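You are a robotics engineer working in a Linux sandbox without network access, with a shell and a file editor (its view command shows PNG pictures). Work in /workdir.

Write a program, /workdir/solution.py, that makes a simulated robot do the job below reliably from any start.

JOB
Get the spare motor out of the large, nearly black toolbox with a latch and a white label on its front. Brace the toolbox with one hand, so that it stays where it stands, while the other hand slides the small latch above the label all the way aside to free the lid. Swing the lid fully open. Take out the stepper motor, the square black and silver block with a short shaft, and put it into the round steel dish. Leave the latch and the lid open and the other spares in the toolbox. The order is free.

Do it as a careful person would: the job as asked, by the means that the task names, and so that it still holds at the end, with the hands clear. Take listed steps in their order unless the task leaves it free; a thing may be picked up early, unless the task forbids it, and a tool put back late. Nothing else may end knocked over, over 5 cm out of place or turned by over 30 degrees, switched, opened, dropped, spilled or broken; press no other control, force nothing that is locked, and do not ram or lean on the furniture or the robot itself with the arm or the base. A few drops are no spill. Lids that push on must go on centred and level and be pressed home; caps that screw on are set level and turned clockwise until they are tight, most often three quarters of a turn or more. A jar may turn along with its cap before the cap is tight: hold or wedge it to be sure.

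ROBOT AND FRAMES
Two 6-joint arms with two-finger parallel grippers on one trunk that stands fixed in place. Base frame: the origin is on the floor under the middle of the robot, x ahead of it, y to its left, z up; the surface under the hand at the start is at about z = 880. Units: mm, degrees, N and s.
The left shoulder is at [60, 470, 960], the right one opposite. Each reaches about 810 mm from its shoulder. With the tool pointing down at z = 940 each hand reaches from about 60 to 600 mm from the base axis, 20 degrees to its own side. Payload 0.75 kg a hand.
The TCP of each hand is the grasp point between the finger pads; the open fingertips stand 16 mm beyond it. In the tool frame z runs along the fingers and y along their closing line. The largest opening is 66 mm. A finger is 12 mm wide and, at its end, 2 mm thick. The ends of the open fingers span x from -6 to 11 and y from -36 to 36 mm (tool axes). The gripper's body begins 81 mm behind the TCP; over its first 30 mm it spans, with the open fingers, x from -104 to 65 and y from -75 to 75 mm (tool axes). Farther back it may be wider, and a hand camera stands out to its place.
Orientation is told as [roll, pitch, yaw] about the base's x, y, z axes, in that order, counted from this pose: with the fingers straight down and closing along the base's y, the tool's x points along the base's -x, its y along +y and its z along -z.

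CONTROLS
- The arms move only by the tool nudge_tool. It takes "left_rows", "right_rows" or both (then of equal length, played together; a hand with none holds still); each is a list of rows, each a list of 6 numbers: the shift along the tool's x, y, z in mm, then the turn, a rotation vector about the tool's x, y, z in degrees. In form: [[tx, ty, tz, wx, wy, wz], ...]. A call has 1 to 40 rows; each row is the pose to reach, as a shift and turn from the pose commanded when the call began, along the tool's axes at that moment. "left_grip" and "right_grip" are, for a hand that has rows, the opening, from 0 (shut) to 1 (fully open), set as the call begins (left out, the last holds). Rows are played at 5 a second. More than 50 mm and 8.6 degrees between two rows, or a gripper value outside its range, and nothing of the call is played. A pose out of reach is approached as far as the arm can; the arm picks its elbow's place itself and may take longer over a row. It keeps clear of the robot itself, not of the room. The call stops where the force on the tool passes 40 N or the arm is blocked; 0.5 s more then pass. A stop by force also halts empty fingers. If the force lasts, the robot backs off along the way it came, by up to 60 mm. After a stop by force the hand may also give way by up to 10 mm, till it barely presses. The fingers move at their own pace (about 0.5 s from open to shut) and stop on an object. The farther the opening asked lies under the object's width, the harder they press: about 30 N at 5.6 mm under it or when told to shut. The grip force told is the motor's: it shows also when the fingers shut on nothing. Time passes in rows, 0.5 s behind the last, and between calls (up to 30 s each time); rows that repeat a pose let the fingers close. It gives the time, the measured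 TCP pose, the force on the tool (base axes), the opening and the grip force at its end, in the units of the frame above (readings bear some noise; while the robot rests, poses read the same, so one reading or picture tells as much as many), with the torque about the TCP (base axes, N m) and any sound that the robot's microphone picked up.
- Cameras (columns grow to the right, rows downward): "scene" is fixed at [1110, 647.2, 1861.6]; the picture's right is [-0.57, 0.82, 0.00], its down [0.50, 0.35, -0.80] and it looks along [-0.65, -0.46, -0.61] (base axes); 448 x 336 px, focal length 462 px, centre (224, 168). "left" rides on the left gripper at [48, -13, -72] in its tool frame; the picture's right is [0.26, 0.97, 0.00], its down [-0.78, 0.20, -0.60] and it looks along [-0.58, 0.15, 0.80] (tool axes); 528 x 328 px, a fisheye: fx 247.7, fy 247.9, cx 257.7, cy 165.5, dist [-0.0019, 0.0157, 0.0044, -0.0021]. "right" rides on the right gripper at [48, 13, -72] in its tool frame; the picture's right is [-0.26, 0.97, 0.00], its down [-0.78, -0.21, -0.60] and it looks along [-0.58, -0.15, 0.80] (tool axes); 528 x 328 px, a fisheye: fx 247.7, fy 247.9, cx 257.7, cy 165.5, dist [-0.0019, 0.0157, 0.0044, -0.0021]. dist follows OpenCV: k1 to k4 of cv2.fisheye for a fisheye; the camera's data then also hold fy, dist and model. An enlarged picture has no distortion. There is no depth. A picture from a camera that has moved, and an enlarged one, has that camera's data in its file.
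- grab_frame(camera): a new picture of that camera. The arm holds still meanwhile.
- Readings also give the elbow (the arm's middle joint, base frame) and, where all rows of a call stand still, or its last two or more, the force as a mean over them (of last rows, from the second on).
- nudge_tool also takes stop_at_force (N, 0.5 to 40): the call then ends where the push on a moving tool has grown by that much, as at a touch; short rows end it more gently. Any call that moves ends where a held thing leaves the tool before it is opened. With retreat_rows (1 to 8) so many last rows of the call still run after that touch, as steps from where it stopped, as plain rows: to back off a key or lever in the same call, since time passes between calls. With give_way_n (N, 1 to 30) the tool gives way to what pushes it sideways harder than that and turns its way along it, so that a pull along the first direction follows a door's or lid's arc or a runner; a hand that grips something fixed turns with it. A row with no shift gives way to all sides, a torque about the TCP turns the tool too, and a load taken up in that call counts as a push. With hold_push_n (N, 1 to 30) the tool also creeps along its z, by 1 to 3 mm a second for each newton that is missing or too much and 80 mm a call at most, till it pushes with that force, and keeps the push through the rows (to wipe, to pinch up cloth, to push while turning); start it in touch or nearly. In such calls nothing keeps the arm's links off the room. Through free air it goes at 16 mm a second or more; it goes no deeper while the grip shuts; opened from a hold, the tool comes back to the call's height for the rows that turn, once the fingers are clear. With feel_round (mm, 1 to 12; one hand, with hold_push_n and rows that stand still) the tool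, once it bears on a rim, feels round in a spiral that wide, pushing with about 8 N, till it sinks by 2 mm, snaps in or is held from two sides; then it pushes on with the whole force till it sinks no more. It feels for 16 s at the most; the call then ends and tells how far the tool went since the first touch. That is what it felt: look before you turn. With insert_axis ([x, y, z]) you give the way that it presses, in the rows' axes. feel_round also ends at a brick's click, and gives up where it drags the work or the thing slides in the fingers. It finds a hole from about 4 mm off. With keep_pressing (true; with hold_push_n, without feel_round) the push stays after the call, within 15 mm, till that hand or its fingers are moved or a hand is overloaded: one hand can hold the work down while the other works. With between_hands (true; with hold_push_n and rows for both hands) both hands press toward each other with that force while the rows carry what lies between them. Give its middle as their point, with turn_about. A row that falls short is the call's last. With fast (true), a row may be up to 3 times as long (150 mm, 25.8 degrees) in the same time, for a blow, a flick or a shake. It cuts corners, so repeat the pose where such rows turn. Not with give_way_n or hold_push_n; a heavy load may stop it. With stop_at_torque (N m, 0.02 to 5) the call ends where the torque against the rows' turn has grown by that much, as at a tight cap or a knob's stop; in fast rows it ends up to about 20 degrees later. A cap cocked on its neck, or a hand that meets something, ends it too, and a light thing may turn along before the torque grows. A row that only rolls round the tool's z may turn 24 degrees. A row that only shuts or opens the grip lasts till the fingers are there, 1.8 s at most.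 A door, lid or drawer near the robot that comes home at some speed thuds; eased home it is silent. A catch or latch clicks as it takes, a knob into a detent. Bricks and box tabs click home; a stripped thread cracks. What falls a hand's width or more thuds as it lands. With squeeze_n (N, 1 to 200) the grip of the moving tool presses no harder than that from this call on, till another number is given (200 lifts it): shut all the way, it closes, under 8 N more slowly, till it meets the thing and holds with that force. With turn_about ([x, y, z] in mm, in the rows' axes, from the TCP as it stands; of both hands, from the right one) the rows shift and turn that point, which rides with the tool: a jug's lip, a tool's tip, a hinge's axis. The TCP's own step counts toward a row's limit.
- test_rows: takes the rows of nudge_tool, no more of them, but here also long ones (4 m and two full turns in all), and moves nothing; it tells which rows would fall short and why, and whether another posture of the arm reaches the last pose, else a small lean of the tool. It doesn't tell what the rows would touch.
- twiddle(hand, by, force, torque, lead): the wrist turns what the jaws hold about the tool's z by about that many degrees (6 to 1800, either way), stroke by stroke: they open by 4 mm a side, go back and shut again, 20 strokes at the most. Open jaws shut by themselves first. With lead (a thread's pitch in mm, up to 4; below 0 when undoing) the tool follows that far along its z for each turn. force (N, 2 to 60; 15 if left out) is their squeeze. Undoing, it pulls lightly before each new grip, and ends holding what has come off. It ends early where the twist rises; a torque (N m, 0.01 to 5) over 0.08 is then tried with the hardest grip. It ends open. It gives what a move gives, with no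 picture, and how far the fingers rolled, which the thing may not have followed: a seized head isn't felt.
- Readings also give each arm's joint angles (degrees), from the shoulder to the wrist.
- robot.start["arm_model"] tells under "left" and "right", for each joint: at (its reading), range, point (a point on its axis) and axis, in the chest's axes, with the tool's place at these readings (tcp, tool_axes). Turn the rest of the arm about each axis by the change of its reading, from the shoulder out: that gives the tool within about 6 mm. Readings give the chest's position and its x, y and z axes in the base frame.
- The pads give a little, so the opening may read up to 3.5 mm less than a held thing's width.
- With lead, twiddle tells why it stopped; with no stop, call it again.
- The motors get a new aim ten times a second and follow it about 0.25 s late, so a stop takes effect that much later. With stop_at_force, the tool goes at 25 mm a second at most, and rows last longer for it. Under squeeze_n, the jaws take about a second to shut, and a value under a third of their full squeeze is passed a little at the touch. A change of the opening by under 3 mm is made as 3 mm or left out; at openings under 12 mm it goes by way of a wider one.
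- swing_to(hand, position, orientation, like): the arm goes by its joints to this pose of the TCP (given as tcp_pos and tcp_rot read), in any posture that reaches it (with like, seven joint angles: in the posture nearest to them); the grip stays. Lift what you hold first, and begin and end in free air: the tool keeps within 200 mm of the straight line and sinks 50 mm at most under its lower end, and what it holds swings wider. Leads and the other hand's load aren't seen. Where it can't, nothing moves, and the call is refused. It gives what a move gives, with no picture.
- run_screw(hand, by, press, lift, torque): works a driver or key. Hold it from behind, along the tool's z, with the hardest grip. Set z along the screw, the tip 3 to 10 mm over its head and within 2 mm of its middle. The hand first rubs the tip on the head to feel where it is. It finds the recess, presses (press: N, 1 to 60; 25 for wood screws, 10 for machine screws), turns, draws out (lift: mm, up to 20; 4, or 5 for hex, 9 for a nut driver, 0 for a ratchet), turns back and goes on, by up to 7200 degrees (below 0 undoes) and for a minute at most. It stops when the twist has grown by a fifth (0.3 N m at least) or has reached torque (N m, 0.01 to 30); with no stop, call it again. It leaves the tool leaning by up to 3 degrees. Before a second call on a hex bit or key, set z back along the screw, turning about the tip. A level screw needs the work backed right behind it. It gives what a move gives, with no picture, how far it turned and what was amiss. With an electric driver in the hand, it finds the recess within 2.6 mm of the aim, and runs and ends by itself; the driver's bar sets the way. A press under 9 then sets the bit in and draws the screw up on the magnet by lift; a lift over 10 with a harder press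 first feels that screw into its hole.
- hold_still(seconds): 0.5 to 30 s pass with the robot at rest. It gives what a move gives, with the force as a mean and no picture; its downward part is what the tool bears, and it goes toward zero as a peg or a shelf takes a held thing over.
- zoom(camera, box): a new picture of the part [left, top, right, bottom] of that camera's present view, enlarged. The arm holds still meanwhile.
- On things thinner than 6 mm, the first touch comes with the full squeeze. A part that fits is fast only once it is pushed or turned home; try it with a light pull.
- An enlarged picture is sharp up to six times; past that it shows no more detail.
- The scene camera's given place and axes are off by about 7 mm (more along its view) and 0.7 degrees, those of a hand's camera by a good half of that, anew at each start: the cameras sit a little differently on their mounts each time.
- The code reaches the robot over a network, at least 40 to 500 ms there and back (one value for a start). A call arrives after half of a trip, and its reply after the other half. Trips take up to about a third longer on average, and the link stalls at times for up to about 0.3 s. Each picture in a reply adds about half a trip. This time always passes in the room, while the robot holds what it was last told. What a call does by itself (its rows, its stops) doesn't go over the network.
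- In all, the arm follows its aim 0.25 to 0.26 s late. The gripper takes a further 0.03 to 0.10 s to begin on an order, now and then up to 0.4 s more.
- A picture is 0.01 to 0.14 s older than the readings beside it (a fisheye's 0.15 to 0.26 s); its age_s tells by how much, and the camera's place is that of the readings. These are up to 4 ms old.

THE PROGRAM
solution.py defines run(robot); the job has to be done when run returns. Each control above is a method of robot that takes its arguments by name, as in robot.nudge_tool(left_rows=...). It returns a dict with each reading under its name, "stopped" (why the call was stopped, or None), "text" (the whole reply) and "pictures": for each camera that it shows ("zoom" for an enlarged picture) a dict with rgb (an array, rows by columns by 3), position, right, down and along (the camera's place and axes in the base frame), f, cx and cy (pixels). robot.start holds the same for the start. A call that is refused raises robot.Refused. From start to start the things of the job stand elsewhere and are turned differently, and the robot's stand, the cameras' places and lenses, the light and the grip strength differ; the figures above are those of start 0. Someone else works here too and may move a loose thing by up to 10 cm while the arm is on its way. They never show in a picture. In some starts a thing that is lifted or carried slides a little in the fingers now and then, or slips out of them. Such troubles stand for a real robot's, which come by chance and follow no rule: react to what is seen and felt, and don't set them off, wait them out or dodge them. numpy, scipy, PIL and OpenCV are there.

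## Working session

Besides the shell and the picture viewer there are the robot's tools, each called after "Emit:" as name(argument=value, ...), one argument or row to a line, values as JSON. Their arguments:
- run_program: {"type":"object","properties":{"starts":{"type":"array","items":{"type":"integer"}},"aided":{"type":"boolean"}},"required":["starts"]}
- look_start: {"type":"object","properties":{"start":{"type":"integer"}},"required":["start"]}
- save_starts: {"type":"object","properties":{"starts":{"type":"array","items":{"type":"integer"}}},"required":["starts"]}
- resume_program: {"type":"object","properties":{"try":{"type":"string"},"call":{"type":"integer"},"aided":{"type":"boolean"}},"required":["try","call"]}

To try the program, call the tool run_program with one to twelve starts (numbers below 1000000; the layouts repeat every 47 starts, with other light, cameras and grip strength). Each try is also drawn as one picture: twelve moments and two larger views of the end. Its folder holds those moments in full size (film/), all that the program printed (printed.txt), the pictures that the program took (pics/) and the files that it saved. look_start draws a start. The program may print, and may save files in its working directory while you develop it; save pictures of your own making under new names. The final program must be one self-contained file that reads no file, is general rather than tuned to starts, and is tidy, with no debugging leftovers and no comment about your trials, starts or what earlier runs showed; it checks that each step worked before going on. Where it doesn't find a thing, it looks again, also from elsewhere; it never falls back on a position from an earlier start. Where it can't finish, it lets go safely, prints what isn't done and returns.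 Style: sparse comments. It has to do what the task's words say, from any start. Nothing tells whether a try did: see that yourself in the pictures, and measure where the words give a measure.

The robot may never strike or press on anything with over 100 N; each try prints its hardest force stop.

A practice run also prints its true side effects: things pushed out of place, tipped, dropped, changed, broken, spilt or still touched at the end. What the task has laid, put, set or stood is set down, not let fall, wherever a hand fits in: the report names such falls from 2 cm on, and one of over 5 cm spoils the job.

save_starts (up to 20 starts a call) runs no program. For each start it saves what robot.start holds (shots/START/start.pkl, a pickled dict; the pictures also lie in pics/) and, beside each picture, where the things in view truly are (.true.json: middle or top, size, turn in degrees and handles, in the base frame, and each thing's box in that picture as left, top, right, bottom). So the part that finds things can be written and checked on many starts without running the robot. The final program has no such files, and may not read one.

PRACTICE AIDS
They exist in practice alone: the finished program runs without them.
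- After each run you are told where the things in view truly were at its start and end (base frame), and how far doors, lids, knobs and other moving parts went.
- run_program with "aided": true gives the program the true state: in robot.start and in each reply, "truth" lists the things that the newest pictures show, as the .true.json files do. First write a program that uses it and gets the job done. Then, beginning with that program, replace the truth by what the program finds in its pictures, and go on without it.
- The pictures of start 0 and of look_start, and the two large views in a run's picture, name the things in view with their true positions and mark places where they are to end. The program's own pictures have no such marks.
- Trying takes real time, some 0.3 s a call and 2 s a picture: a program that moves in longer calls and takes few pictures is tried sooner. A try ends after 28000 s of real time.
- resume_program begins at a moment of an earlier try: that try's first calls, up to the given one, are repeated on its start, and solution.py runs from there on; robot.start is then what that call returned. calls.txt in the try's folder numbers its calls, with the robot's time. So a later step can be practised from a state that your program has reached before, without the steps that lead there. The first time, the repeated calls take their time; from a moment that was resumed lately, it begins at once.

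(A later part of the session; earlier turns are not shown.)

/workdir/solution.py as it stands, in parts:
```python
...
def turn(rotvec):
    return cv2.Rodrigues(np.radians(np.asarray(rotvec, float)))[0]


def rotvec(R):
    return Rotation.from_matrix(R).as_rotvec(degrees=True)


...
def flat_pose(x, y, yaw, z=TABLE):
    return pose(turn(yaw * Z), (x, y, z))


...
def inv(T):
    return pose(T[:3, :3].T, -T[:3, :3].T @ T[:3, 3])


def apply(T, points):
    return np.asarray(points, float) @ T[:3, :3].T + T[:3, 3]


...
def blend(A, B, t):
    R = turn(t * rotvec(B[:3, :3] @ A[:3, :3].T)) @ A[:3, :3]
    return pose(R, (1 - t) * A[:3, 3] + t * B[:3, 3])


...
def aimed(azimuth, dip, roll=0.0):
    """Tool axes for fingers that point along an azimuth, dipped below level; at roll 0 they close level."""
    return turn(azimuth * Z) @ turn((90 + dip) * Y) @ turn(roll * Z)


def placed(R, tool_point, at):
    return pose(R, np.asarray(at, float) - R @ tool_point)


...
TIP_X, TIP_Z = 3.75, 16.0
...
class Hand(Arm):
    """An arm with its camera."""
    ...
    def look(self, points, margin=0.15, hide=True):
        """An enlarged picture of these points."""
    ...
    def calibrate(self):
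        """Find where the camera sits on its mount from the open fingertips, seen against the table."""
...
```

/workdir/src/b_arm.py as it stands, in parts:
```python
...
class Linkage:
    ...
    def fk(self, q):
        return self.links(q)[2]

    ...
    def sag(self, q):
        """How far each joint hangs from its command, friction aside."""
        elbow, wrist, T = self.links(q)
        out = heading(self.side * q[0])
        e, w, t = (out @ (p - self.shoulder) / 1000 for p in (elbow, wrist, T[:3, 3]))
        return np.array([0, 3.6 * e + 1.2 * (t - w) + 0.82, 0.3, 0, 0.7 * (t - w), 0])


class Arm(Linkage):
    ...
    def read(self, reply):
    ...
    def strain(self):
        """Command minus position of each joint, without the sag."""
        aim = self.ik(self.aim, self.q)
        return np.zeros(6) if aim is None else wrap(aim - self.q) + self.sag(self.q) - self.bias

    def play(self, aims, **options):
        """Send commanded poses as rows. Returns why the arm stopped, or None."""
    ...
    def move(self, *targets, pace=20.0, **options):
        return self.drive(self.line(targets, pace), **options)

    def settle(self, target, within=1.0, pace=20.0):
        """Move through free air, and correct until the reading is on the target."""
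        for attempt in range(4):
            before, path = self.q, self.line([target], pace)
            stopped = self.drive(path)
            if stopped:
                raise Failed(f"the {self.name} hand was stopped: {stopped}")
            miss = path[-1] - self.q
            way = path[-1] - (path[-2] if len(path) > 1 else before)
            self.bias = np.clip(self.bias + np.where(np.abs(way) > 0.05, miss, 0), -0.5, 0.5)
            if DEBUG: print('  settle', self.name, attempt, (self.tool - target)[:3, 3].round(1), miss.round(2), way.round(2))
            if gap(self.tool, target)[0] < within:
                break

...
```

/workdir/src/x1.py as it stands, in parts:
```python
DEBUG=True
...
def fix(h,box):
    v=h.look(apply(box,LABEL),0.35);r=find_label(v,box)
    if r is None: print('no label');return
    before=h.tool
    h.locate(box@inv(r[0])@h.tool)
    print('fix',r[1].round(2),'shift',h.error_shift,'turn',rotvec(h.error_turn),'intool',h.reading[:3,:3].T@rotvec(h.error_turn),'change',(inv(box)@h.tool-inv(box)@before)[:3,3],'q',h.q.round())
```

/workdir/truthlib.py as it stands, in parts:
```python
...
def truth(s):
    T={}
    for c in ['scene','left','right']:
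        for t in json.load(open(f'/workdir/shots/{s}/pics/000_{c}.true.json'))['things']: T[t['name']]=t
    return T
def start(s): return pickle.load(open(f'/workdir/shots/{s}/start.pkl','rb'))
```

```bash
cd /workdir && cat src/c_view.py src/d_hand.py src/x1.py src/x2.py && cat truthlib.py mont.py mp.py rect.py
```

```text
# ---------------------------------------------------------------- pictures

def camera_pose(picture):
    axes = np.column_stack([picture["right"], picture["down"], picture["along"]])
    return pose(Rotation.from_matrix(axes).as_matrix(), picture["position"])


def pixel(picture, points):
    """Where points in the camera's own frame fall in its whole picture, fisheye or not."""
    p = np.asarray(points, float)
    off = np.hypot(p[..., 0], p[..., 1]) + 1e-9
    scale = np.arctan2(off, p[..., 2]) / off if picture.get("model") == "fisheye" else 1 / np.maximum(p[..., 2], 1)
    return p[..., :2] * (picture["f"] * scale)[..., None] + (picture["cx"], picture["cy"])


class View:
    """A picture without distortion, and the pose of the camera that took it."""

    def __init__(self, picture, camera):
        self.rgb = np.asarray(picture["rgb"]).astype(np.float32)
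        self.f, self.centre = picture["f"], np.array([picture["cx"], picture["cy"]]) - 0.5
        self.camera = camera
        self.size = np.array(self.rgb.shape[1::-1])
        self.light = cv2.GaussianBlur(self.rgb.mean(2), (0, 0), 0.8)
        self.tone = np.log(self.light + 12)
        self.hidden = np.zeros(self.light.shape, np.uint8)

    def project(self, points):
        p = (np.asarray(points, float) - self.camera[:3, 3]) @ self.camera[:3, :3]
        return self.centre + self.f * p[..., :2] / np.maximum(p[..., 2:], 1)

    def rays(self, uv):
        d = (np.asarray(uv, float) - self.centre) / self.f
        return np.concatenate([d, np.ones_like(d[..., :1])], -1) @ self.camera[:3, :3].T

    def on_level(self, uv, height):
        d = self.rays(uv)
        return self.camera[:3, 3] + d * (height - self.camera[2, 3]) / d[..., 2:]

    def sample(self, image, uv):
        flat = np.asarray(uv, np.float32).reshape(-1, 2)
        padded = np.resize(flat, (-(-len(flat) // 1024), 1024, 2))
        values = cv2.remap(image, padded, None, cv2.INTER_LINEAR, borderMode=cv2.BORDER_REPLICATE)
        return values.reshape(-1, *image.shape[2:])[:len(flat)].reshape(np.shape(uv)[:-1] + image.shape[2:])

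    def shows(self, uv):
        return ((uv > 1) & (uv < self.size - 2)).all(-1) & (self.sample(self.hidden, uv) == 0)

    def hide(self, points, margin=0):
        """Leave out what lies behind the convex hull of these points."""
        hull = cv2.convexHull(np.clip(self.project(points), -9000, 9000).round().astype(np.int32))
        cv2.fillConvexPoly(self.hidden, hull, 255)
        if margin:
            cv2.polylines(self.hidden, [hull], True, 255, 2 * int(margin))

    def normals(self, edges):
        """Picture points of model edges, and unit normals toward their brighter side."""
        uv = self.project(edges[:, 0])
        along = unit(self.project(edges[:, 0] + edges[:, 1]) - uv + 1e-9)
        normal = np.stack([-along[:, 1], along[:, 0]], -1)
        side = ((self.project(edges[:, 0] + edges[:, 2]) - uv) * normal).sum(-1)
        return uv, normal * np.where(side < 0, -1, 1)[:, None]

    def match(self, edges, reach, contrast, either=False):
        """Look across each edge for the step in brightness. Gives points, normals and which were found."""
        uv, normal = self.normals(edges)
        offsets = np.arange(-reach - 2, reach + 2.1, 0.5)
        lines = uv[:, None] + offsets[:, None] * normal[:, None]
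        profile = self.sample(self.light, lines)
        step = profile[:, 6:] - profile[:, :-6]
        step = np.abs(step) if either else step
        offsets, rows = offsets[3:-3], np.arange(len(uv))
        relative = step / ((profile[:, 6:] + profile[:, :-6]) / 2 + 12)
        weight = self.shows(lines[:, 3:-3]) * (1 - 0.4 * (offsets / (reach + 1)) ** 2)
        k = 1 + np.argmax((np.sqrt(np.maximum(step, 0) * np.maximum(relative, 0)) * weight)[:, 1:-1], 1)
        a, b, c = step[rows, k - 1], step[rows, k], step[rows, k + 1]
        at = offsets[k] + 0.25 * np.clip((a - c) / np.minimum(a - 2 * b + c, -1e-6), -2, 2)
        found = (relative[rows, k] > contrast) & self.shows(uv) & (weight[rows, k] > 0)
        return uv + at[:, None] * normal, normal, found


def edge(a, b, brighter, count):
    """Samples of a straight edge: rows of point, direction and the way to its brighter side."""
    a, b = np.asarray(a, float), np.asarray(b, float)
    t = (np.arange(count) + 1.0)[:, None] / (count + 1)
    return np.stack([a + t * (b - a), np.tile(unit(b - a), (count, 1)), np.tile(unit(brighter), (count, 1))], 1)


def moved(T, edges):
    out = edges @ T[:3, :3].T
    out[:, 0] += T[:3, 3]
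    return out


def fit_edges(view, model, x, spread, reaches, contrast=0.15, either=False):
    """Fit the parameters of model(x) -> edges to the picture; spread is how far each may be from zero.
    Gives the parameters, and for each edge whether it shows and whether it lies on a step in the picture."""
    x = np.array(x, float)
    for reach in reaches:
        target, normal, found = view.match(model(x), reach, contrast, either)
        if found.sum() < 6:
            break

        def misses(x):
            return ((view.project(model(x)[:, 0]) - target) * normal).sum(1)[found]

        for _ in range(4):
            r = misses(x)
            J = np.stack([(misses(x + d) - r) / 0.01 for d in 0.01 * np.eye(len(x))], 1)
            w = 1 / (1 + (r / max(0.6, reach / 4)) ** 2) ** 2
            prior = np.diag(1 / np.square(spread))
            x -= np.linalg.solve(J.T @ (w[:, None] * J) + prior, J.T @ (w * r) + prior @ x)
    edges = model(x)
    target, _, found = view.match(edges, 3, contrast, either)
    uv = view.project(edges[:, 0])
    return x, view.shows(uv), found & (np.linalg.norm(target - uv, axis=1) < 1.5)


def nudged(T, x):
    """A pose shifted by x[:3] and turned by x[3:] about its own origin."""
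    return pose(turn(x[3:6]) @ T[:3, :3], T[:3, 3] + x[:3])


# ---------------------------------------------------------------- hand cameras

TIP_X, TIP_Z = 3.75, 16.0


def finger_section(back, side, opening=OPEN):
    """Corners of a finger's cross-section, so far behind its tip."""
    low, high = -1.3 - 0.339 * back, 8.8 + 0.205 * back
    inner, outer = opening / 2 + 0.09 * back, opening / 2 + min(1.6 + 0.424 * back, 27)
    return np.array([[x, side * y, TIP_Z - back] for x, y in ((low, inner), (high, inner), (high, outer), (low, outer))])


def finger_outline():
    parts = []
    for side in (-1, 1):
        tip, base = finger_section(0, side), finger_section(24, side)
        parts += [edge(tip[0], base[0], -X, 14), edge(tip[0], tip[1], Z, 10), edge(tip[2], base[2], X, 14)]
    return np.concatenate(parts)


class Hand(Arm):
    """An arm with its camera."""

    def __init__(self, robot, name):
        super().__init__(robot, name)
        self.lens = robot.start["pictures"][name]

    def look(self, points, margin=0.15, hide=True):
        """An enlarged picture of these points."""
        camera = self.tool @ self.camera
        uv = pixel(self.lens, apply(inv(camera), points))
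        size = np.array(self.lens["rgb"].shape[1::-1])
        middle, half = (uv.max(0) + uv.min(0)) / 2, np.maximum(np.ptp(uv, axis=0) * (0.5 + margin), 44)
        low = np.clip(middle - half, 0, size - 88)
        high = np.clip(middle + half, low + 88, size)
        reply = self.robot.zoom(camera=self.name, box=[float(v) for v in (*low, *high)])
        view = View(reply["pictures"]["zoom"], camera)
        if hide:
            for side in (-1, 1):
                knuckle = [[31, side * (self.width / 2 + y), z] for y in (5, 27) for z in (-50, -58)]
                for part in (np.r_[finger_section(0, side, self.width), finger_section(56, side, self.width)],
                             np.r_[finger_section(56, side, self.width), finger_section(76, side, self.width), knuckle]):
                    view.hide(apply(self.tool, part), 3 + view.f / 150)
        return view

    def calibrate(self):
        """Find where the camera sits on its mount from the open fingertips, seen against the table."""
        outline = finger_outline()
        view = self.look(apply(self.tool, outline[:, 0]), 0.2, hide=False)
        view.camera = self.camera
        uv, normal = view.normals(outline)
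        guesses = np.array(list(itertools.product(np.arange(-10, 10.1), np.arange(-10, 10.1), np.arange(-10, 10.1, 2))))
        guesses = guesses @ self.camera[:3, :3].T
        uv = view.project(outline[::2, 0] - guesses[:, None])
        step = view.sample(view.tone, uv + 4 * normal[::2]) - view.sample(view.tone, uv - 4 * normal[::2])
        start = np.r_[guesses[np.clip(step, -0.3, 0.6).sum(1).argmax()], 0, 0, 0]
        x, _, good = fit_edges(view, lambda x: moved(self.camera @ inv(nudged(self.camera, x)), outline),
                               start, [5, 5, 5, 0.1, 0.1, 0.1], (8, 4, 2), 0.3)
        if DEBUG: print('calib', self.name, x.round(2), good.reshape(2, -1).mean(1))
        if good.reshape(2, -1).mean(1).min() < 0.6:
            return False
        self.camera = nudged(self.camera, x)
        return True

DEBUG=True
np.set_printoptions(suppress=True,precision=2,linewidth=170)
FRONT=-63.0
LABEL=np.array([[-35,-63.2,53.6],[35,-63.2,53.6],[35,-63.2,33.6],[-35,-63.2,33.6]])
def label_edges():
    c=LABEL.mean(0)
    return np.concatenate([edge(LABEL[i],LABEL[(i+1)%4],c-(LABEL[i]+LABEL[(i+1)%4])/2,n) for i,n in enumerate((24,12,24,12))])
def find_label(view,box):
    want=view.project(apply(box,LABEL));area=cv2.contourArea(want.astype(np.float32));best=None
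    lo,hi=np.percentile(view.tone,[10,99.5])
    for t in(0.45,0.6,0.75,0.3):
        m=((view.tone>lo+t*(hi-lo))&(view.hidden==0)).astype(np.uint8)
        for c in cv2.findContours(m,cv2.RETR_LIST,cv2.CHAIN_APPROX_SIMPLE)[0]:
            if not 0.4*area<cv2.contourArea(c)<2.5*area: continue
            quad=cv2.approxPolyN(cv2.convexHull(c),4).reshape(-1,2).astype(float)
            if len(quad)!=4: continue
            d,quad=min(((np.abs((k-k.mean(0))-(want-want.mean(0))).mean(),k) for q in(quad,quad[::-1]) for k in(np.roll(q,i,0) for i in range(4))),key=lambda a:a[0])
            if best is None or d<best[0]: best=(d,quad)
    if best is None: return None
    L=box@pose(p=LABEL.mean(0));rel=LABEL-LABEL.mean(0)
    x=least_squares(lambda x:np.r_[(view.project(apply(nudged(L,x),rel))-best[1]).ravel(),x[3:]/3],np.zeros(6)).x
    E=moved(pose(p=-LABEL.mean(0)),label_edges())
    x,sh,good=fit_edges(view,lambda x:moved(nudged(L,x),E),x,[50,50,50,8,8,8],(6,3,2),0.25)
    return nudged(L,x)@pose(p=-LABEL.mean(0)),good.mean()
def fix(h,box):
    v=h.look(apply(box,LABEL),0.35);r=find_label(v,box)
    if r is None: print('no label');return
    before=h.tool
    h.locate(box@inv(r[0])@h.tool)
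    print('fix',r[1].round(2),'shift',h.error_shift,'turn',rotvec(h.error_turn),'intool',h.reading[:3,:3].T@rotvec(h.error_turn),'change',(inv(box)@h.tool-inv(box)@before)[:3,3],'q',h.q.round())
def run(robot):
    T={t['name']:t for t in robot.start['truth']}
    c=T['spares case'];box=flat_pose(*c['centre'][:2],c['yaw'])
    h=Hand(robot,'right');h.calibrate();Hand(robot,'left').calibrate()
    tip=np.array([TIP_X,33,TIP_Z])
    R=aimed(80,45)
    def at(p,R=R,tip=tip): return box@placed(R,tip,p)
    def show(s): print(s,apply(inv(box)@h.tool,tip),'F',box[:3,:3].T@h.force,'strain',h.strain(),h.reply['stopped'],[ (t['name'][-5:],t.get('now'),t['centre']) for t in robot.grab_frame(camera='scene')['truth'] if t['name'] in('spares case','spares case latch')])
    h.settle(at([-22,-130,140]),pace=35);fix(h,box)
    for p in([-22,-110,100],[-22,-90,88],[-10,-90,88],[-22,-90,88],[-22,-100,88],[-22,-80,88],[-22,-80,100],[-22,-80,87]):
        h.settle(at(p));fix(h,box)
    h.settle(at([-22,-71,86]));fix(h,box)
    for x in(-14,-10,-6,-2,2,6,10,14,18,22,26):
        h.move(at([x,-71,86]),pace=4);show(x);fix(h,box)
    h.move(at([5,-72,86]),at([0,-100,90]),pace=8);h.look(apply(box,[[-90,-63,30],[60,-63,105]]))
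import json,pickle,numpy as np
def truth(s):
    T={}
    for c in ['scene','left','right']:
        for t in json.load(open(f'/workdir/shots/{s}/pics/000_{c}.true.json'))['things']: T[t['name']]=t
    return T
def start(s): return pickle.load(open(f'/workdir/shots/{s}/start.pkl','rb'))
import sys,pickle,numpy as np,cv2
def mont(ims,cols,out):
    h=max(i.shape[0] for i in ims);w=max(i.shape[1] for i in ims)
    rows=(len(ims)+cols-1)//cols
    M=np.zeros((rows*h,cols*w,3),np.uint8)
    for k,i in enumerate(ims):
        M[k//cols*h:k//cols*h+i.shape[0],k%cols*w:k%cols*w+i.shape[1]]=i
    cv2.imwrite(out,M[...,::-1])
if __name__=='__main__':
    cam=sys.argv[1];ims=[]
    for s in sys.argv[3:]:
        d=pickle.load(open(f'shots/{s}/start.pkl','rb'))
        im=d['pictures'][cam]['rgb'].copy();cv2.putText(im,s,(5,20),0,0.7,(255,0,0),2);ims.append(im)
    mont(ims,4,sys.argv[2])
import sys,cv2,numpy as np
from mont import mont
# mp.py out cols [r] files
out=sys.argv[1];cols=int(sys.argv[2]);ims=[]
opt=sys.argv[3]
for f in sys.argv[4:]:
    im=cv2.imread(f)[...,::-1].copy()
    if 'r' in opt: im=im[::-1,::-1].copy()
    if 'g' in opt: im=(255*(im/255.)**0.55).astype(np.uint8)
    if '2' in opt: im=cv2.resize(im,None,fx=2,fy=2,interpolation=cv2.INTER_CUBIC)
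    cv2.putText(im,'/'.join(f.split('/')[1::2])[-28:],(5,14),0,0.45,(255,0,0),1);ims.append(im)
mont(ims,cols,out)
import json,numpy as np,cv2
from lib0 import *
from mont import mont
def load(f):
    j=json.load(open(f+'.json'));j={k:(np.array(v) if isinstance(v,list) else v) for k,v in j.items()};j['rgb']=cv2.imread(f+'.png')[...,::-1];return j
def proj(j,P):
    d=P-j['position'];z=d@j['along'];return np.stack([j['cx']+j['f']*(d@j['right'])/z-.5,j['cy']+j['f']*(d@j['down'])/z-.5],-1)
def rect(j,O,a,b,ra,rb,s,grid=10,gam=.55):
    U,V=np.meshgrid(np.arange(ra[0],ra[1],1/s),np.arange(rb[0],rb[1],1/s))
    uv=proj(j,O+U[...,None]*a+V[...,None]*b).astype(np.float32)
    im=cv2.remap(np.ascontiguousarray(j['rgb']),uv[...,0],uv[...,1],cv2.INTER_CUBIC);im=(255*(im/255.)**gam).astype(np.uint8)
    o=im.copy()
    for x in range(ra[0],ra[1],grid):
        cv2.line(o,(int((x-ra[0])*s),0),(int((x-ra[0])*s),9999),(255,0,0) if x==0 else (0,255,255),1)
        if x%(2*grid)==0: cv2.putText(im,str(x),(int((x-ra[0])*s),10),0,.35,(0,0,255),1)
    for x in range(rb[0],rb[1],grid):
        cv2.line(o,(0,int((x-rb[0])*s)),(9999,int((x-rb[0])*s)),(255,0,0) if x==0 else (0,255,255),1)
        if x%(2*grid)==0: cv2.putText(im,str(x),(0,int((x-rb[0])*s)),0,.35,(0,0,255),1)
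    return cv2.addWeighted(im,.75,o,.25,0)
if __name__=='__main__':
    D='runs/006_start1/pics/'
    P=np.array([420.3,-129.5,1112.8]);ims=[]
    R=rpy2R([44.7,-27.9,-61.0]);ims.append(rect(load(D+'006_zoom'),P,R[:,0],R[:,2],(-120,80),(-220,30),3))
    ims.append(rect(load(D+'002_zoom'),P,-R[:,0],R[:,2],(-120,80),(-220,30),3))
    R=rpy2R([-36.4,-38.9,53.3]);ims.append(rect(load(D+'009_zoom'),P,R[:,1],R[:,2],(-100,100),(-220,30),3))
    R=rpy2R([44.7,-27.9,-61.0]);ims.append(rect(load(D+'007_zoom'),P+33*R[:,1],R[:,0],R[:,2],(-50,50),(-90,30),6))
    R=rpy2R([36.4,38.7,-126.7]);ims.append(rect(load(D+'014_zoom'),P,R[:,1],R[:,2],(-90,10),(-90,30),6))
    ims.append(rect(load(D+'016_zoom'),P,R[:,1],R[:,2],(-50,50),(-90,30),6))
    mont(ims,3,'v/a.png')
```

```bash
cd /workdir && cat runs/008_start0/printed.txt | head -60; ls runs/008_start0 runs/008_start0/pics | head -80; cat shots/0/pics/000_scene.true.json | head -c 5000
```

```text
calib right [-1.78  2.41 -6.67  0.02 -0.01 -0.03] [1. 1.]
calib left [ 2.26  1.96  2.38  0.06 -0.   -0.09] [0.87 1.  ]
  settle right 0 [-2.1 -1.5  3.1] [-0.31  0.66 -0.32  0.21 -0.25 -0.53] [ 3.21  5.43 -2.14 -6.28 -1.13  6.86]
  settle right 1 [0.4 1.3 0.6] [-0.14 -0.16  0.12  0.48  0.02 -0.01] [-0.31  0.66 -0.32  0.21 -0.25 -0.53]
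  settle right 2 [ 0.5 -0.2  0.8] [ 0.09  0.05  0.1  -0.07 -0.03  0.41] [-0.14 -0.16  0.12  0.48  0.02 -0.01]
fix 1.0 shift [ 0.14 -3.   -3.18] turn [-0.4   0.99 -0.12] intool [ 0.29  1.02 -0.12] change [ 2.92 -0.69 -3.18] q [ 70.   0. 106. -47.  61.  83.]
  settle right 0 [ 2.1 -1.9  0.3] [ 0.37  0.06 -0.01 -0.06 -0.01  0.31] [-0.66  1.69  0.57 -1.61 -2.01  2.01]
  settle right 1 [-0.3  0.7 -2.3] [-0.08 -0.35  0.04  0.03 -0.02 -0.  ] [ 0.37  0.06 -0.01 -0.06 -0.01  0.31]
  settle right 2 [-0.3  0.5  2.8] [-0.09  0.31  0.02  0.15  0.05 -0.09] [-0.08 -0.35  0.04  0.03 -0.02 -0.  ]
  settle right 3 [ 0.4 -0.4 -0.5] [ 0.13 -0.   -0.05 -0.13  0.12  0.26] [-0.09  0.31  0.02  0.15  0.05 -0.09]
fix 1.0 shift [ 0.38 -3.17 -3.58] turn [-0.43  0.73 -0.35] intool [ 0.5   0.77 -0.  ] change [ 0.23  0.18 -0.4 ] q [ 68.   5. 108. -51.  54.  89.]
  settle right 0 [0.2 1.1 2.1] [-0.13  0.    0.25  0.26 -0.18 -0.23] [-1.17  1.49 -0.9  -0.24 -1.31 -0.3 ]
  settle right 1 [ 0.1 -0.1 -1.4] [ 0.04 -0.18  0.03 -0.13 -0.01  0.09] [-0.13  0.    0.25  0.26 -0.18 -0.23]
  settle right 2 [ 0.6 -0.4 -1.1] [ 0.12 -0.1  -0.06  0.    0.13  0.12] [ 0.04 -0.18  0.03 -0.13 -0.01  0.09]
  settle right 3 [ 0.7 -1.1 -0.7] [ 0.12 -0.02 -0.14  0.14  0.03  0.04] [ 0.12 -0.1  -0.06  0.    0.13  0.12]
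fix 1.0 shift [ 0.47 -3.48 -2.91] turn [-0.38  0.75 -0.42] intool [0.51 0.78 0.09] change [ 0.32 -0.    0.67] q [ 66.   8. 107. -52.  51.  88.]
  settle right 0 [0.4 1.  1.3] [-0.02 -0.02  0.25  0.01 -0.03 -0.04] [-1.07 -1.48  1.99 -0.25 -1.24 -0.22]
  settle right 1 [ 0.2 -0.1  0.4] [ 0.09  0.15 -0.12 -0.01  0.28  0.14] [-0.02 -0.02  0.25  0.01 -0.03 -0.04]
fix 1.0 shift [ 0.47 -3.74 -3.24] turn [-0.27  0.67 -0.31] intool [0.36 0.7  0.08] change [ 0.25 -0.07 -0.34] q [ 64.   6. 109. -52.  50.  88.]
  settle right 0 [-1.   1.1  0.3] [-0.22  0.02 -0.08  0.3   0.09 -0.87] [ 1.34  1.79 -2.47  0.5   1.76  0.28]
  settle right 1 [ 1.4 -0.9  0.5] [ 0.2  -0.02  0.14 -0.06 -0.11  0.24] [-0.22  0.02 -0.08  0.3   0.09 -0.87]
  settle right 2 [-0.4 -0.1 -0.7] [ 0.01 -0.02 -0.01 -0.23  0.02  0.4 ] [ 0.2  -0.02  0.14 -0.06 -0.11  0.24]
fix 1.0 shift [ 0.48 -3.28 -3.13] turn [-0.4   0.79 -0.37] intool [0.48 0.83 0.04] change [-0.44  0.14  0.12] q [ 66.   8. 106. -51.  52.  88.]
  settle right 0 [0.  0.3 0.5] [ 0.06  0.12 -0.05 -0.08  0.24  0.04] [ 1.18 -1.24  1.74 -0.75  0.4   1.91]
fix 1.0 shift [ 0.39 -3.47 -2.81] turn [-0.37  0.66 -0.4 ] intool [0.49 0.69 0.07] change [ 0.16 -0.14  0.32] q [ 67.   7. 108. -52.  52.  90.]
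  settle right 0 [-0.2 -0.5 -0.7] [-0.09 -0.07 -0.1   0.27 -0.19 -0.54] [-1.14  1.21 -1.61  0.37 -0.45 -1.34]
fix 1.0 shift [ 0.68 -3.23 -2.97] turn [-0.38  0.72 -0.42] intool [0.52 0.76 0.08] change [-0.15  0.34 -0.16] q [ 65.   9. 105. -52.  51.  87.]
  settle right 0 [0.4 0.2 0.5] [-0.07 -0.15  0.23  0.17 -0.33 -0.11] [-0.05 -1.03 -1.26  1.49  1.15 -2.58]
fix 1.0 shift [ 0.2  -3.42 -2.73] turn [-0.32  0.85 -0.17] intool [ 0.28  0.88 -0.04] change [ 0.05 -0.52  0.24] q [ 65.   8. 103. -50.  53.  85.]
  settle right 0 [ 0.1  0.  -0.2] [ 0.09  0.06 -0.09 -0.09  0.25  0.01] [-0.02  1.    1.44 -1.47 -1.56  2.5 ]
fix 1.0 shift [ 0.56 -3.47 -3.36] turn [-0.38  0.68 -0.39] intool [0.5  0.71 0.05] change [ 0.15  0.33 -0.64] q [ 65.   9. 105. -52.  51.  87.]
  settle right 0 [-0.5  0.6 -0.8] [-0.08 -0.08 -0.05  0.07  0.09  0.12] [-0.97  1.   -1.41  0.44 -0.47 -1.39]
  settle right 1 [ 1.2  0.4 -0.3] [ 0.15 -0.21  0.29 -0.2  -0.01  0.16] [-0.08 -0.08 -0.05  0.07  0.09  0.12]
  settle right 2 [0.4 0.9 2.1] [-0.08  0.07  0.13  0.37 -0.02 -0.29] [ 0.15 -0.21  0.29 -0.2  -0.01  0.16]
  settle right 3 [-0.6 -1.1  0.5] [-0.01  0.23 -0.21 -0.02 -0.07  0.1 ] [-0.08  0.07  0.13  0.37 -0.02 -0.29]
fix 1.0 shift [ 0.77 -3.54 -3.02] turn [-0.33  0.7  -0.34] intool [0.42 0.73 0.06] change [0.13 0.18 0.34] q [ 64.  10. 104. -51.  50.  86.]
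-14 [-14.08 -71.35  86.36] F [-12.5    9.72  -0.8 ] strain [-0.2  -0.96  0.39 -0.11 -0.24  0.1 ] None [(' case', None, [454.0, -78.0, 924.0]), ('latch', 0.0, [386.0, -98.0, 965.0])]
fix 1.0 shift [ 0.9  -4.09 -3.02] turn [-0.33  0.64 -0.37] intool [0.45 0.68 0.08] change [ 0.56 -0.02  0.  ] q [ 63.   9. 105. -52.  49.  86.]
-10 [-11.05 -71.67  86.45] F [-14.44  11.32  -2.4 ] strain [-0.32 -0.99  0.39  0.3  -0.21 -0.12] None [(' case', None, [454.0, -78.0, 924.0]), ('latch', 0.0, [386.0, -98.0, 965.0])]
fix 1.0 shift [ 0.67 -3.58 -2.89] turn [-0.24  0.69 -0.31] intool [0.34 0.71 0.1 ] change [-0.55 -0.07  0.13] q [ 63.   9. 106. -52.  49.  86.]
-6 [ -8.56 -72.51  86.97] F [-14.43   9.55  -1.4 ] strain [-0.42 -0.88  0.35  0.17  0.03 -0.11] None [(' case', None, [454.0, -81.0, 924.0]), ('latch', 0.0, [386.0, -101.0, 965.0])]
fix 1.0 shift [-0.16 -0.4  -2.7 ] turn [-0.22  0.7  -1.  ] intool [0.81 0.71 0.61] change [-3.28  0.08  0.19] q [ 62.   8. 106. -52.  48.  86.]
-2 [ -4.24 -72.37  87.91] F [-14.55   9.48  -1.  ] strain [-0.38 -0.78  0.41 -0.27 -0.05 -0.05] None [(' case', None, [456.0, -86.0, 924.0]), ('latch', 0.0, [388.0, -108.0, 965.0])]
fix 1.0 shift [-2.9   6.97 -2.91] turn [-0.18  0.58 -2.55] intool [1.91 0.58 1.71] change [-7.84 -0.6  -0.2 ] q [ 61.   7. 108. -52.  47.  85.]
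2 [ -1.08 -72.21  88.51] F [-13.01  11.22  -0.1 ] strain [-0.53 -0.79  0.36  0.28 -0.01 -0.57] None [(' case', None, [458.0, -93.0, 924.0]), ('latch', 0.1, [392.0, -118.0, 965.0])]
fix 1.0 shift [-7.12 17.5  -2.72] turn [-0.23  0.55 -4.85] intool [3.59 0.54 3.27] change [-11.29  -1.15   0.19] q [ 60.   5. 110. -52.  44.  83.]
6 [  3.47 -72.08  88.32] F [-12.89  10.56  -1.3 ] strain [-0.42 -0.74  0.28  0.43  0.11 -0.76] None [(' case', None, [462.0, -104.0, 924.0]), ('latch', 0.1, [397.0, -133.0, 965.0])]
fix 1.0 shift [-13.57  32.32  -2.67] turn [-0.08  0.4  -7.97] intool [5.72 0.3  5.55] change [-16.03  -2.12   0.05] q [ 57.   3. 114. -52.  40.  80.]
10 [  6.44 -72.75  88.98] F [-11.39  11.07  -0.7 ] strain [-0.62 -0.76  0.64 -0.24 -0.43  0.01] None [(' case', None, [467.0, -117.0, 924.0]), ('latch', 0.1, [404.0, -149.0, 965.0])]
fix 1.0 shift [-22.06  49.76  -2.53] turn [  0.11   0.19 -11.52] intool [8.12 0.09 8.18] change [-19.1   -3.36   0.14] q [ 53.   0. 117. -50.  36.  74.]
14 [ 10.99 -72.17  89.63] F [-10.76  11.1   -0.8 ] strain [-0.7  -0.68  0.49  0.74 -0.42 -0.74] None [(' case', None, [475.0, -131.0, 924.0]), ('latch', 0.1, [415.0, -169.0, 965.0])]
fix 1.0 shift [-35.47  70.86  -2.25] turn [  0.25   0.02 -16.27] intool [11.47 -0.04 11.54] change [-23.99  -7.07   0.27] q [ 48.  -3. 120. -47.  30.  65.]
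18 [ 17.96 -70.95  89.31] F [-7.74 11.48 -1.5 ] strain [-0.32 -0.66  0.43  1.07 -0.34 -0.97] None [(' case', None, [476.0, -132.0, 924.0]), ('latch', 0.2, [416.0, -170.0, 965.0])]
fix 1.0 shift [-44.24  68.91  -2.25] turn [  0.54  -0.19 -16.27] intool [11.31 -0.28 11.71] change [-0.54 -8.97 -0.  ] q [ 41.  -5. 122. -37.  23.  47.]
22 [ 21.14 -69.3   88.7 ] F [  4.32 -10.7   -3.2 ] strain [-0.2   1.1  -0.29  0.84  0.05 -0.74] None [(' case', None, [476.0, -132.0, 924.0]), ('latch', 0.2, [416.0, -170.0, 965.0])]
fix 1.0 shift [-44.38  66.12  -2.32] turn [  0.51  -0.06 -16.31] intool [11.28 -0.13 11.79] change [ 2.65 -0.91 -0.06] q [ 39.  -3. 120. -34.  22.  44.]
26 [ 27.4  -71.29  84.51] F [-0.27 -0.23  1.6 ] strain [0.02 1.02 0.26 0.2  0.28 0.04] None [(' case', None, [476.0, -132.0, 924.0]), ('latch', 0.2, [416.0, -170.0, 965.0])]
fix 1.0 shift [-46.    65.96  -2.31] turn [  0.45  -0.05 -16.31] intool [11.19 -0.03 11.87] change [-0.29 -1.6   0.  ] q [ 39.  -3. 121. -33.  22.  43.]
runs/008_start0:
calls.txt
film
film.png
pics
printed.txt
solution.py

runs/008_start0/pics:
000_left.json
000_left.png
000_right.json
000_right.png
000_scene.json
000_scene.png
001_zoom.json
001_zoom.png
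002_zoom.json
002_zoom.png
007_zoom.json
007_zoom.png
012_zoom.json
012_zoom.png
018_zoom.json
018_zoom.png
022_zoom.json
022_zoom.png
026_zoom.json
026_zoom.png
029_zoom.json
029_zoom.png
031_zoom.json
031_zoom.png
033_zoom.json
033_zoom.png
035_zoom.json
035_zoom.png
041_zoom.json
041_zoom.png
043_scene.json
043_scene.png
044_zoom.json
044_zoom.png
046_scene.json
046_scene.png
047_zoom.json
047_zoom.png
049_scene.json
049_scene.png
050_zoom.json
050_zoom.png
052_scene.json
052_scene.png
053_zoom.json
053_zoom.png
055_scene.json
055_scene.png
056_zoom.json
056_zoom.png
058_scene.json
058_scene.png
059_zoom.json
059_zoom.png
061_scene.json
061_scene.png
062_zoom.json
062_zoom.png
064_scene.json
064_scene.png
065_zoom.json
065_zoom.png
067_scene.json
067_scene.png
068_zoom.json
068_zoom.png
070_scene.json
070_scene.png
071_zoom.json
071_zoom.png
073_scene.json
{"time_s": 0.0, "things": [{"name": "spares case", "centre": [454.0, -78.0, 924.0], "size": [230.0, 134.0, 88.0], "yaw": -74.0, "tilt": 0, "foot_top_z": [880.0, 968.0], "box": [100, 210, 196, 264]}, {"name": "spares case latch", "centre": [386.0, -98.0, 965.0], "handles": [[381.0, -100.0, 965.0]], "moves": "slides", "axis": [0.28, -0.96, 0.0], "now": 0.0, "shut_open": [0.0, 26.0]}, {"name": "spares case lid", "centre": [456.0, -77.0, 977.0], "handles": [[372.0, -40.0, 974.0]], "moves": "turns", "axis": [-0.28, 0.96, 0.0], "pivot": [521.0, -59.0, 968.0], "now": -0.0, "shut_open": [0.0, 96.0], "box": [100, 191, 194, 241]}, {"name": "steel parts dish", "centre": [320.0, 214.0, 901.0], "size": [150.0, 146.0, 42.0], "yaw": -56.0, "tilt": 0, "foot_top_z": [880.0, 922.0], "box": [235, 222, 289, 267]}, {"name": "glass wash jar", "centre": [540.0, 520.0, 925.0], "size": [78.0, 78.0, 90.0], "yaw": -90.0, "tilt": 0, "foot_top_z":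 [880.0, 970.0], "box": [321, 333, 342, 336]}, {"name": "frame corner", "centre": [551.0, 289.0, 889.0], "size": [120.0, 78.0, 19.0], "yaw": -90.0, "tilt": 0, "foot_top_z": [880.0, 899.0], "box": [224, 298, 268, 336]}, {"name": "wire brush", "centre": [540.0, 740.0, 900.0], "size": [266.0, 30.0, 40.0], "yaw": -87.0, "tilt": 0, "foot_top_z": [880.0, 920.0], "handles": [[536.0, 816.0, 913.0]]}]}
```

View /workdir/start0/pics/000_scene.png

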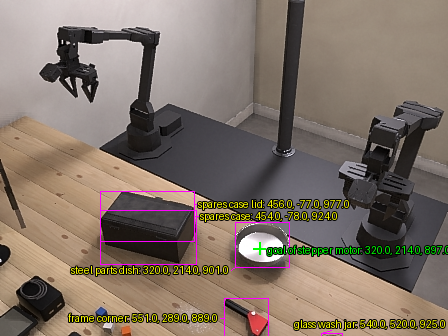

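```bash
cd /workdir && cat > tab.py <<'E'
from truthlib import *
import numpy as np
rows=[]
for s in range(47):
    T=truth(s);c=T.get('spares case');d=T.get('steel parts dish')
    if c is None: print(s,'none');continue
    y=c['yaw'];y=y-360 if y>90 else y
    a=np.radians(y);ex=np.array([np.cos(a),np.sin(a)]);ey=np.array([-np.sin(a),np.cos(a)]);C=np.array(c['centre'][:2])
    L=np.array([60,470]);R=np.array([60,-470])
    lat=C-70*ey
    def az(p,S):
        v=p-S;return np.degrees(np.arctan2(v@ey,v@ex))
    D=np.array(d['centre'][:2]) if d else np.array([np.nan]*2)
    rows.append((y,s,C,np.linalg.norm(lat-L),az(lat,L),np.linalg.norm(lat-R),az(lat,R),np.linalg.norm(C-L),np.linalg.norm(C-R),D,np.linalg.norm(D-L),np.linalg.norm(D-R),(D-C)@ex,(D-C)@ey))
for r in sorted(rows,key=lambda r:r[0]):
    print('s%2d yaw %4d C %4d %4d | latch L %3d az %4d R %3d az %4d | C L %3d R %3d | D %4.0f %4.0f L %3.0f R %3.0f inbox %4.0f %4.0f'%(r[1],r[0],*r[2],*r[3:9],*r[9],*r[10:]))
E
python3 tab.py
```

```text
s21 yaw -188 C  419   -8 | latch L 550 az  140 R 646 az -116 | C L 597 R 585 | D  303  271 L 314 R 780 inbox  154 -260
s39 yaw -180 C  423   47 | latch L 506 az  135 R 690 az -121 | C L 557 R 631 | D  332  311 L 315 R 827 inbox   91 -264
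s41 yaw -172 C  384   62 | latch L 462 az  124 R 678 az -125 | C L 520 R 622 | D  306  320 L 288 R 827 inbox   41 -266
s20 yaw -167 C  371  -45 | latch L 535 az  110 R 574 az -133 | C L 601 R 526 | D  327  172 L 400 R 695 inbox   -6 -221
s27 yaw -156 C  424   26 | latch L 506 az  107 R 652 az -144 | C L 574 R 615 | D  378  300 L 361 R 833 inbox  -69 -269
s42 yaw -154 C  419  -28 | latch L 545 az  101 R 602 az -149 | C L 613 R 569 | D  490  182 L 518 R 781 inbox -156 -158
s40 yaw -146 C  380  -22 | latch L 516 az   88 R 578 az -153 | C L 586 R 550 | D  323  197 L 379 R 717 inbox  -75 -213
s17 yaw -145 C  459  -31 | latch L 570 az   93 R 612 az -160 | C L 640 R 593 | D  389  240 L 401 R 783 inbox  -98 -262
s24 yaw -136 C  409 -138 | latch L 633 az   74 R 486 az -172 | C L 701 R 481 | D  404  358 L 362 R 897 inbox -341 -360
s19 yaw -134 C  339 -119 | latch L 586 az   66 R 460 az -165 | C L 651 R 448 | D  450  137 L 513 R 721 inbox -261  -98
s 7 yaw -131 C  363  -60 | latch L 544 az   68 R 520 az -167 | C L 610 R 509 | D  319  266 L 330 R 780 inbox -217 -247
s34 yaw -121 C  510  -55 | latch L 625 az   69 R 596 az  170 | C L 691 R 612 | D  453  342 L 413 R 902 inbox -311 -253
s15 yaw -114 C  384  -85 | latch L 587 az   50 R 488 az  171 | C L 642 R 503 | D  373  180 L 427 R 721 inbox -238 -118
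s22 yaw -105 C  446  -66 | latch L 607 az   46 R 528 az  157 | C L 660 R 558 | D  379  187 L 426 R 730 inbox -227 -130
s10 yaw -103 C  499 -124 | latch L 686 az   45 R 518 az  147 | C L 738 R 558 | D  473  413 L 417 R 975 inbox -517 -146
s 5 yaw  -99 C  541  -82 | latch L 679 az   46 R 573 az  143 | C L 732 R 617 | D  418  209 L 443 R 768 inbox -268 -167
s30 yaw  -95 C  369 -143 | latch L 652 az   26 R 410 az  149 | C L 686 R 449 | D  434   95 L 530 R 678 inbox -243   44
s 8 yaw  -92 C  461  -37 | latch L 603 az   35 R 546 az  144 | C L 646 R 590 | D  517  283 L 494 R 881 inbox -322   45
s 9 yaw  -91 C  499  -89 | latch L 668 az   34 R 531 az  137 | C L 710 R 581 | D  466  303 L 439 R 873 inbox -391  -40
s23 yaw  -91 C  442  -97 | latch L 646 az   29 R 487 az  141 | C L 683 R 533 | D  416  231 L 429 R 786 inbox -327  -32
s12 yaw  -87 C  351  -22 | latch L 542 az   21 R 496 az  150 | C L 571 R 534 | D  356  328 L 328 R 851 inbox -349   23
s36 yaw  -81 C  388 -154 | latch L 685 az   13 R 400 az  130 | C L 704 R 455 | D  357  197 L 403 R 730 inbox -352   24
s 0 yaw  -74 C  454  -78 | latch L 654 az   13 R 495 az  122 | C L 674 R 555 | D  320  214 L 365 R 732 inbox -318  -48
s 4 yaw  -72 C  374  -75 | latch L 618 az    5 R 447 az  128 | C L 628 R 504 | D  329  223 L 365 R 743 inbox -297   49
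s28 yaw  -71 C  409 -149 | latch L 701 az    4 R 410 az  117 | C L 710 R 474 | D  305  270 L 316 R 780 inbox -430   38
s16 yaw  -70 C  368 -172 | latch L 708 az    0 R 365 az  118 | C L 712 R 428 | D  441  141 L 503 R 720 inbox -269  176
s35 yaw  -69 C  412  -11 | latch L 581 az    8 R 520 az  125 | C L 596 R 578 | D  356  235 L 378 R 765 inbox -250   36
s14 yaw  -68 C  491  -96 | latch L 696 az    9 R 504 az  111 | C L 711 R 570 | D  449  249 L 447 R 817 inbox -336   90
s11 yaw  -65 C  417 -170 | latch L 731 az   -1 R 399 az  107 | C L 732 R 466 | D  441  266 L 432 R 829 inbox -385  206
s13 yaw  -65 C  445 -142 | latch L 717 az    1 R 438 az  107 | C L 723 R 505 | D  336  173 L 405 R 700 inbox -332   34
s46 yaw  -64 C  582 -105 | latch L 760 az   11 R 567 az  100 | C L 776 R 636 | D  403  129 L 484 R 690 inbox -289  -58
s44 yaw  -62 C  549 -113 | latch L 749 az    6 R 536 az   99 | C L 760 R 605 | D  474  215 L 486 R 800 inbox -325   88
s18 yaw  -58 C  569 -105 | latch L 759 az    4 R 556 az   94 | C L 767 R 626 | D  482  250 L 476 R 835 inbox -347  114
s29 yaw  -58 C  433 -102 | latch L 685 az   -4 R 455 az  104 | C L 682 R 523 | D  372  242 L 386 R 777 inbox -324  131
s33 yaw  -53 C  512 -172 | latch L 790 az   -6 R 471 az   85 | C L 785 R 541 | D  305  126 L 422 R 644 inbox -363   14
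s37 yaw  -53 C  445  -52 | latch L 653 az   -6 R 499 az  101 | C L 648 R 568 | D  427  349 L 386 R 897 inbox -331  227
s 6 yaw  -44 C  505 -157 | latch L 784 az  -15 R 475 az   77 | C L 768 R 544 | D  359  109 L 469 R 652 inbox -290   90
s26 yaw  -43 C  553 -124 | latch L 783 az  -12 R 534 az   76 | C L 771 R 602 | D  354  262 L 360 R 789 inbox -409  147
s 3 yaw  -42 C  579 -120 | latch L 796 az  -11 R 558 az   74 | C L 785 R 625 | D  426  245 L 430 R 803 inbox -358  169
s31 yaw  -34 C  509 -139 | latch L 782 az  -24 R 492 az   67 | C L 756 R 557 | D  343  151 L 426 R 682 inbox -300  148
s32 yaw  -28 C  492 -154 | latch L 793 az  -31 R 473 az   60 | C L 758 R 535 | D  361  178 L 419 R 714 inbox -272  232
s 1 yaw    0 C  512 -112 | latch L 793 az  -55 R 535 az   32 | C L 736 R 576 | D  473  213 L 486 R 798 inbox  -39  325
s45 yaw    5 C  406  -31 | latch L 670 az  -63 R 510 az   41 | C L 608 R 558 | D  317  326 L 295 R 836 inbox  -58  363
s25 yaw   10 C  441  -85 | latch L 737 az  -67 R 504 az   28 | C L 673 R 541 | D  340  123 L 446 R 656 inbox  -63  222
s 2 yaw   19 C  439  -57 | latch L 716 az  -74 R 530 az   21 | C L 649 R 560 | D  288  200 L 353 R 708 inbox  -59  292
s43 yaw   24 C  569 -219 | latch L 925 az  -78 R 569 az   -4 | C L 856 R 567 | D  412   52 L 546 R 630 inbox  -33  311
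s38 yaw   30 C  561   20 | latch L 740 az  -73 R 686 az    8 | C L 673 R 700 | D  298  104 L 437 R 621 inbox -186  204
```

```bash
cd /workdir && python3 - <<'E'
import re
s=open('src/b_arm.py').read()
s=s.replace("self.bias = np.clip(self.bias + np.where(np.abs(way) > 0.05, miss, 0), -0.5, 0.5)","self.bias = np.clip(self.bias + np.where(np.abs(way) > 0.05, 0.4 * miss, 0), -0.5, 0.5)")
s=s.replace("def settle(self, target, within=1.0, pace=20.0):","def settle(self, target, within=1.5, pace=20.0):")
s=s.replace("            if DEBUG: print('  settle', self.name, attempt, (self.tool - target)[:3, 3].round(1), miss.round(2), way.round(2))\n","")
open('src/b_arm.py','w').write(s)
s=open('src/x1.py').read()
s=s.replace("print('fix',r[1].round(2),'shift',h.error_shift,'turn',rotvec(h.error_turn),'intool',h.reading[:3,:3].T@rotvec(h.error_turn),'change',(inv(box)@h.tool-inv(box)@before)[:3,3],'q',h.q.round())","print('fix',r[1].round(2),'shift',h.error_shift,'turn',rotvec(h.error_turn))")
open('src/x1.py','w').write(s)
E
cat > src/x2.py <<'E'
STIFF=np.array([2.0,2.4,3.4,0.25,0.85,0.1])
def jac(h,q,pt):
    p=apply(h.fk(q),pt)
    return np.stack([(apply(h.fk(q+d),pt)-p)/np.radians(0.01)/1000 for d in 0.01*np.eye(6)],1)
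def run(robot):
    T={t['name']:t for t in robot.start['truth']}
    c=T['spares case'];box=flat_pose(*c['centre'][:2],c['yaw'])
    h=Hand(robot,'right');h.calibrate();g=Hand(robot,'left');g.calibrate()
    tip=np.array([TIP_X,33,TIP_Z]);mid=np.array([TIP_X,0,TIP_Z])
    def at(p,R,tip): return box@placed(R,tip,p)
    def tr():
        t={t['name']:t for t in robot.grab_frame(camera='scene')['truth']}
        return t['spares case']['centre'],t['spares case']['yaw'],t['spares case']['tilt'],t.get('spares case latch',{}).get('now'),t['spares case lid']['now']
    def show(s,h,tip,t=True): print(s,apply(inv(box)@h.tool,tip),'F',box[:3,:3].T@h.force,'st',h.strain(),h.reply['stopped'],tr() if t else '')
    R=aimed(80,40)
    h.settle(at([-22,-130,140],R,tip),pace=35);fix(h,box)
    Rg=aimed(5,55)
    g.opening=0
    g.settle(at([-85,-10,135],Rg,mid),pace=35);show('g',g,mid)
    for z in (120,110,105,100,95):
        g.move(at([-85,-10,z],Rg,mid),pace=4);show(z,g,mid,False)
    q0=g.q.copy();J=jac(g,q0,mid)
    for F in (5,10,15,20):
        tau=J.T@np.array([0,0,-F]);dq=tau/STIFF+np.clip(tau/STIFF/0.3,-1,1)*g.friction
        A=g.fk(q0-g.sag(q0)+dq+g.bias)
        g.play([blend(g.aim,A,t) for t in(0.33,0.66,1,1,1)]);print('dq',dq,(A-g.reading)[:3,3]);show(F,g,mid)
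    h.settle(at([-22,-90,88],R,tip));fix(h,box)
    h.settle(at([-22,-69,87],R,tip))
    for x in(-12,-6,0,6,12,18,24,30):
        h.move(at([x,-69,87],R,tip),pace=4);show(x,h,tip)
    g.read(h.reply);show('g',g,mid,False)
    h.move(at([8,-70,87],R,tip),at([0,-110,95],R,tip),pace=8);h.look(apply(box,[[-90,-63,30],[60,-63,105]]))
    g.move(at([-85,-10,135],Rg,mid),at([-200,-10,250],Rg,mid));show('g',g,mid)
    R=aimed(100,25,90);low=np.array([TIP_X,33,TIP_Z])
    if (R@low)[2]>(R@(low*[1,-1,1]))[2]: low=low*[1,-1,1]
    h.settle(at([-60,-110,82],R,low));fix(h,box)
    h.settle(at([-60,-80,82],R,low));fix(h,box)
    h.settle(at([-60,-65,82],R,low),pace=5);show('under',h,low)
    H=np.array([0,69.6,88])
    for a in(0,2,4,6,8,12,16):
        p=H+turn(-a*X)@(np.array([-60,-64,90])-H)
        h.move(at(p,R,low),pace=3);show(a,h,low)
    for a,d in((18,-50),(25,-45),(35,-45),(45,-45),(55,-45),(65,-45),(75,-45),(85,-45),(92,-45),(98,-45)):
        p=H+turn(-a*X)@(np.array([-60,d,88])-H)
        h.move(at(p,R,low),pace=6);show(a,h,low)
    h.move(at([-60,-40,230],R,low));show('back',h,low)
    R=aimed(100,70,0)
    h.settle(at([0,-50,230],R,mid));h.look(apply(box,[[-115,-63,88],[115,67,88],[-115,67,0],[115,-63,0]]),0.05);robot.grab_frame(camera='right')
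    h.settle(at([0,-20,150],R,mid));h.look(apply(box,[[-115,-63,88],[115,67,88],[-115,67,0],[115,-63,0]]),0.05)
    for t in robot.grab_frame(camera='right')['truth']: print(t)
E
cat src/[a-d]_*.py src/x1.py src/x2.py > solution.py
```

```text
(no output)
```

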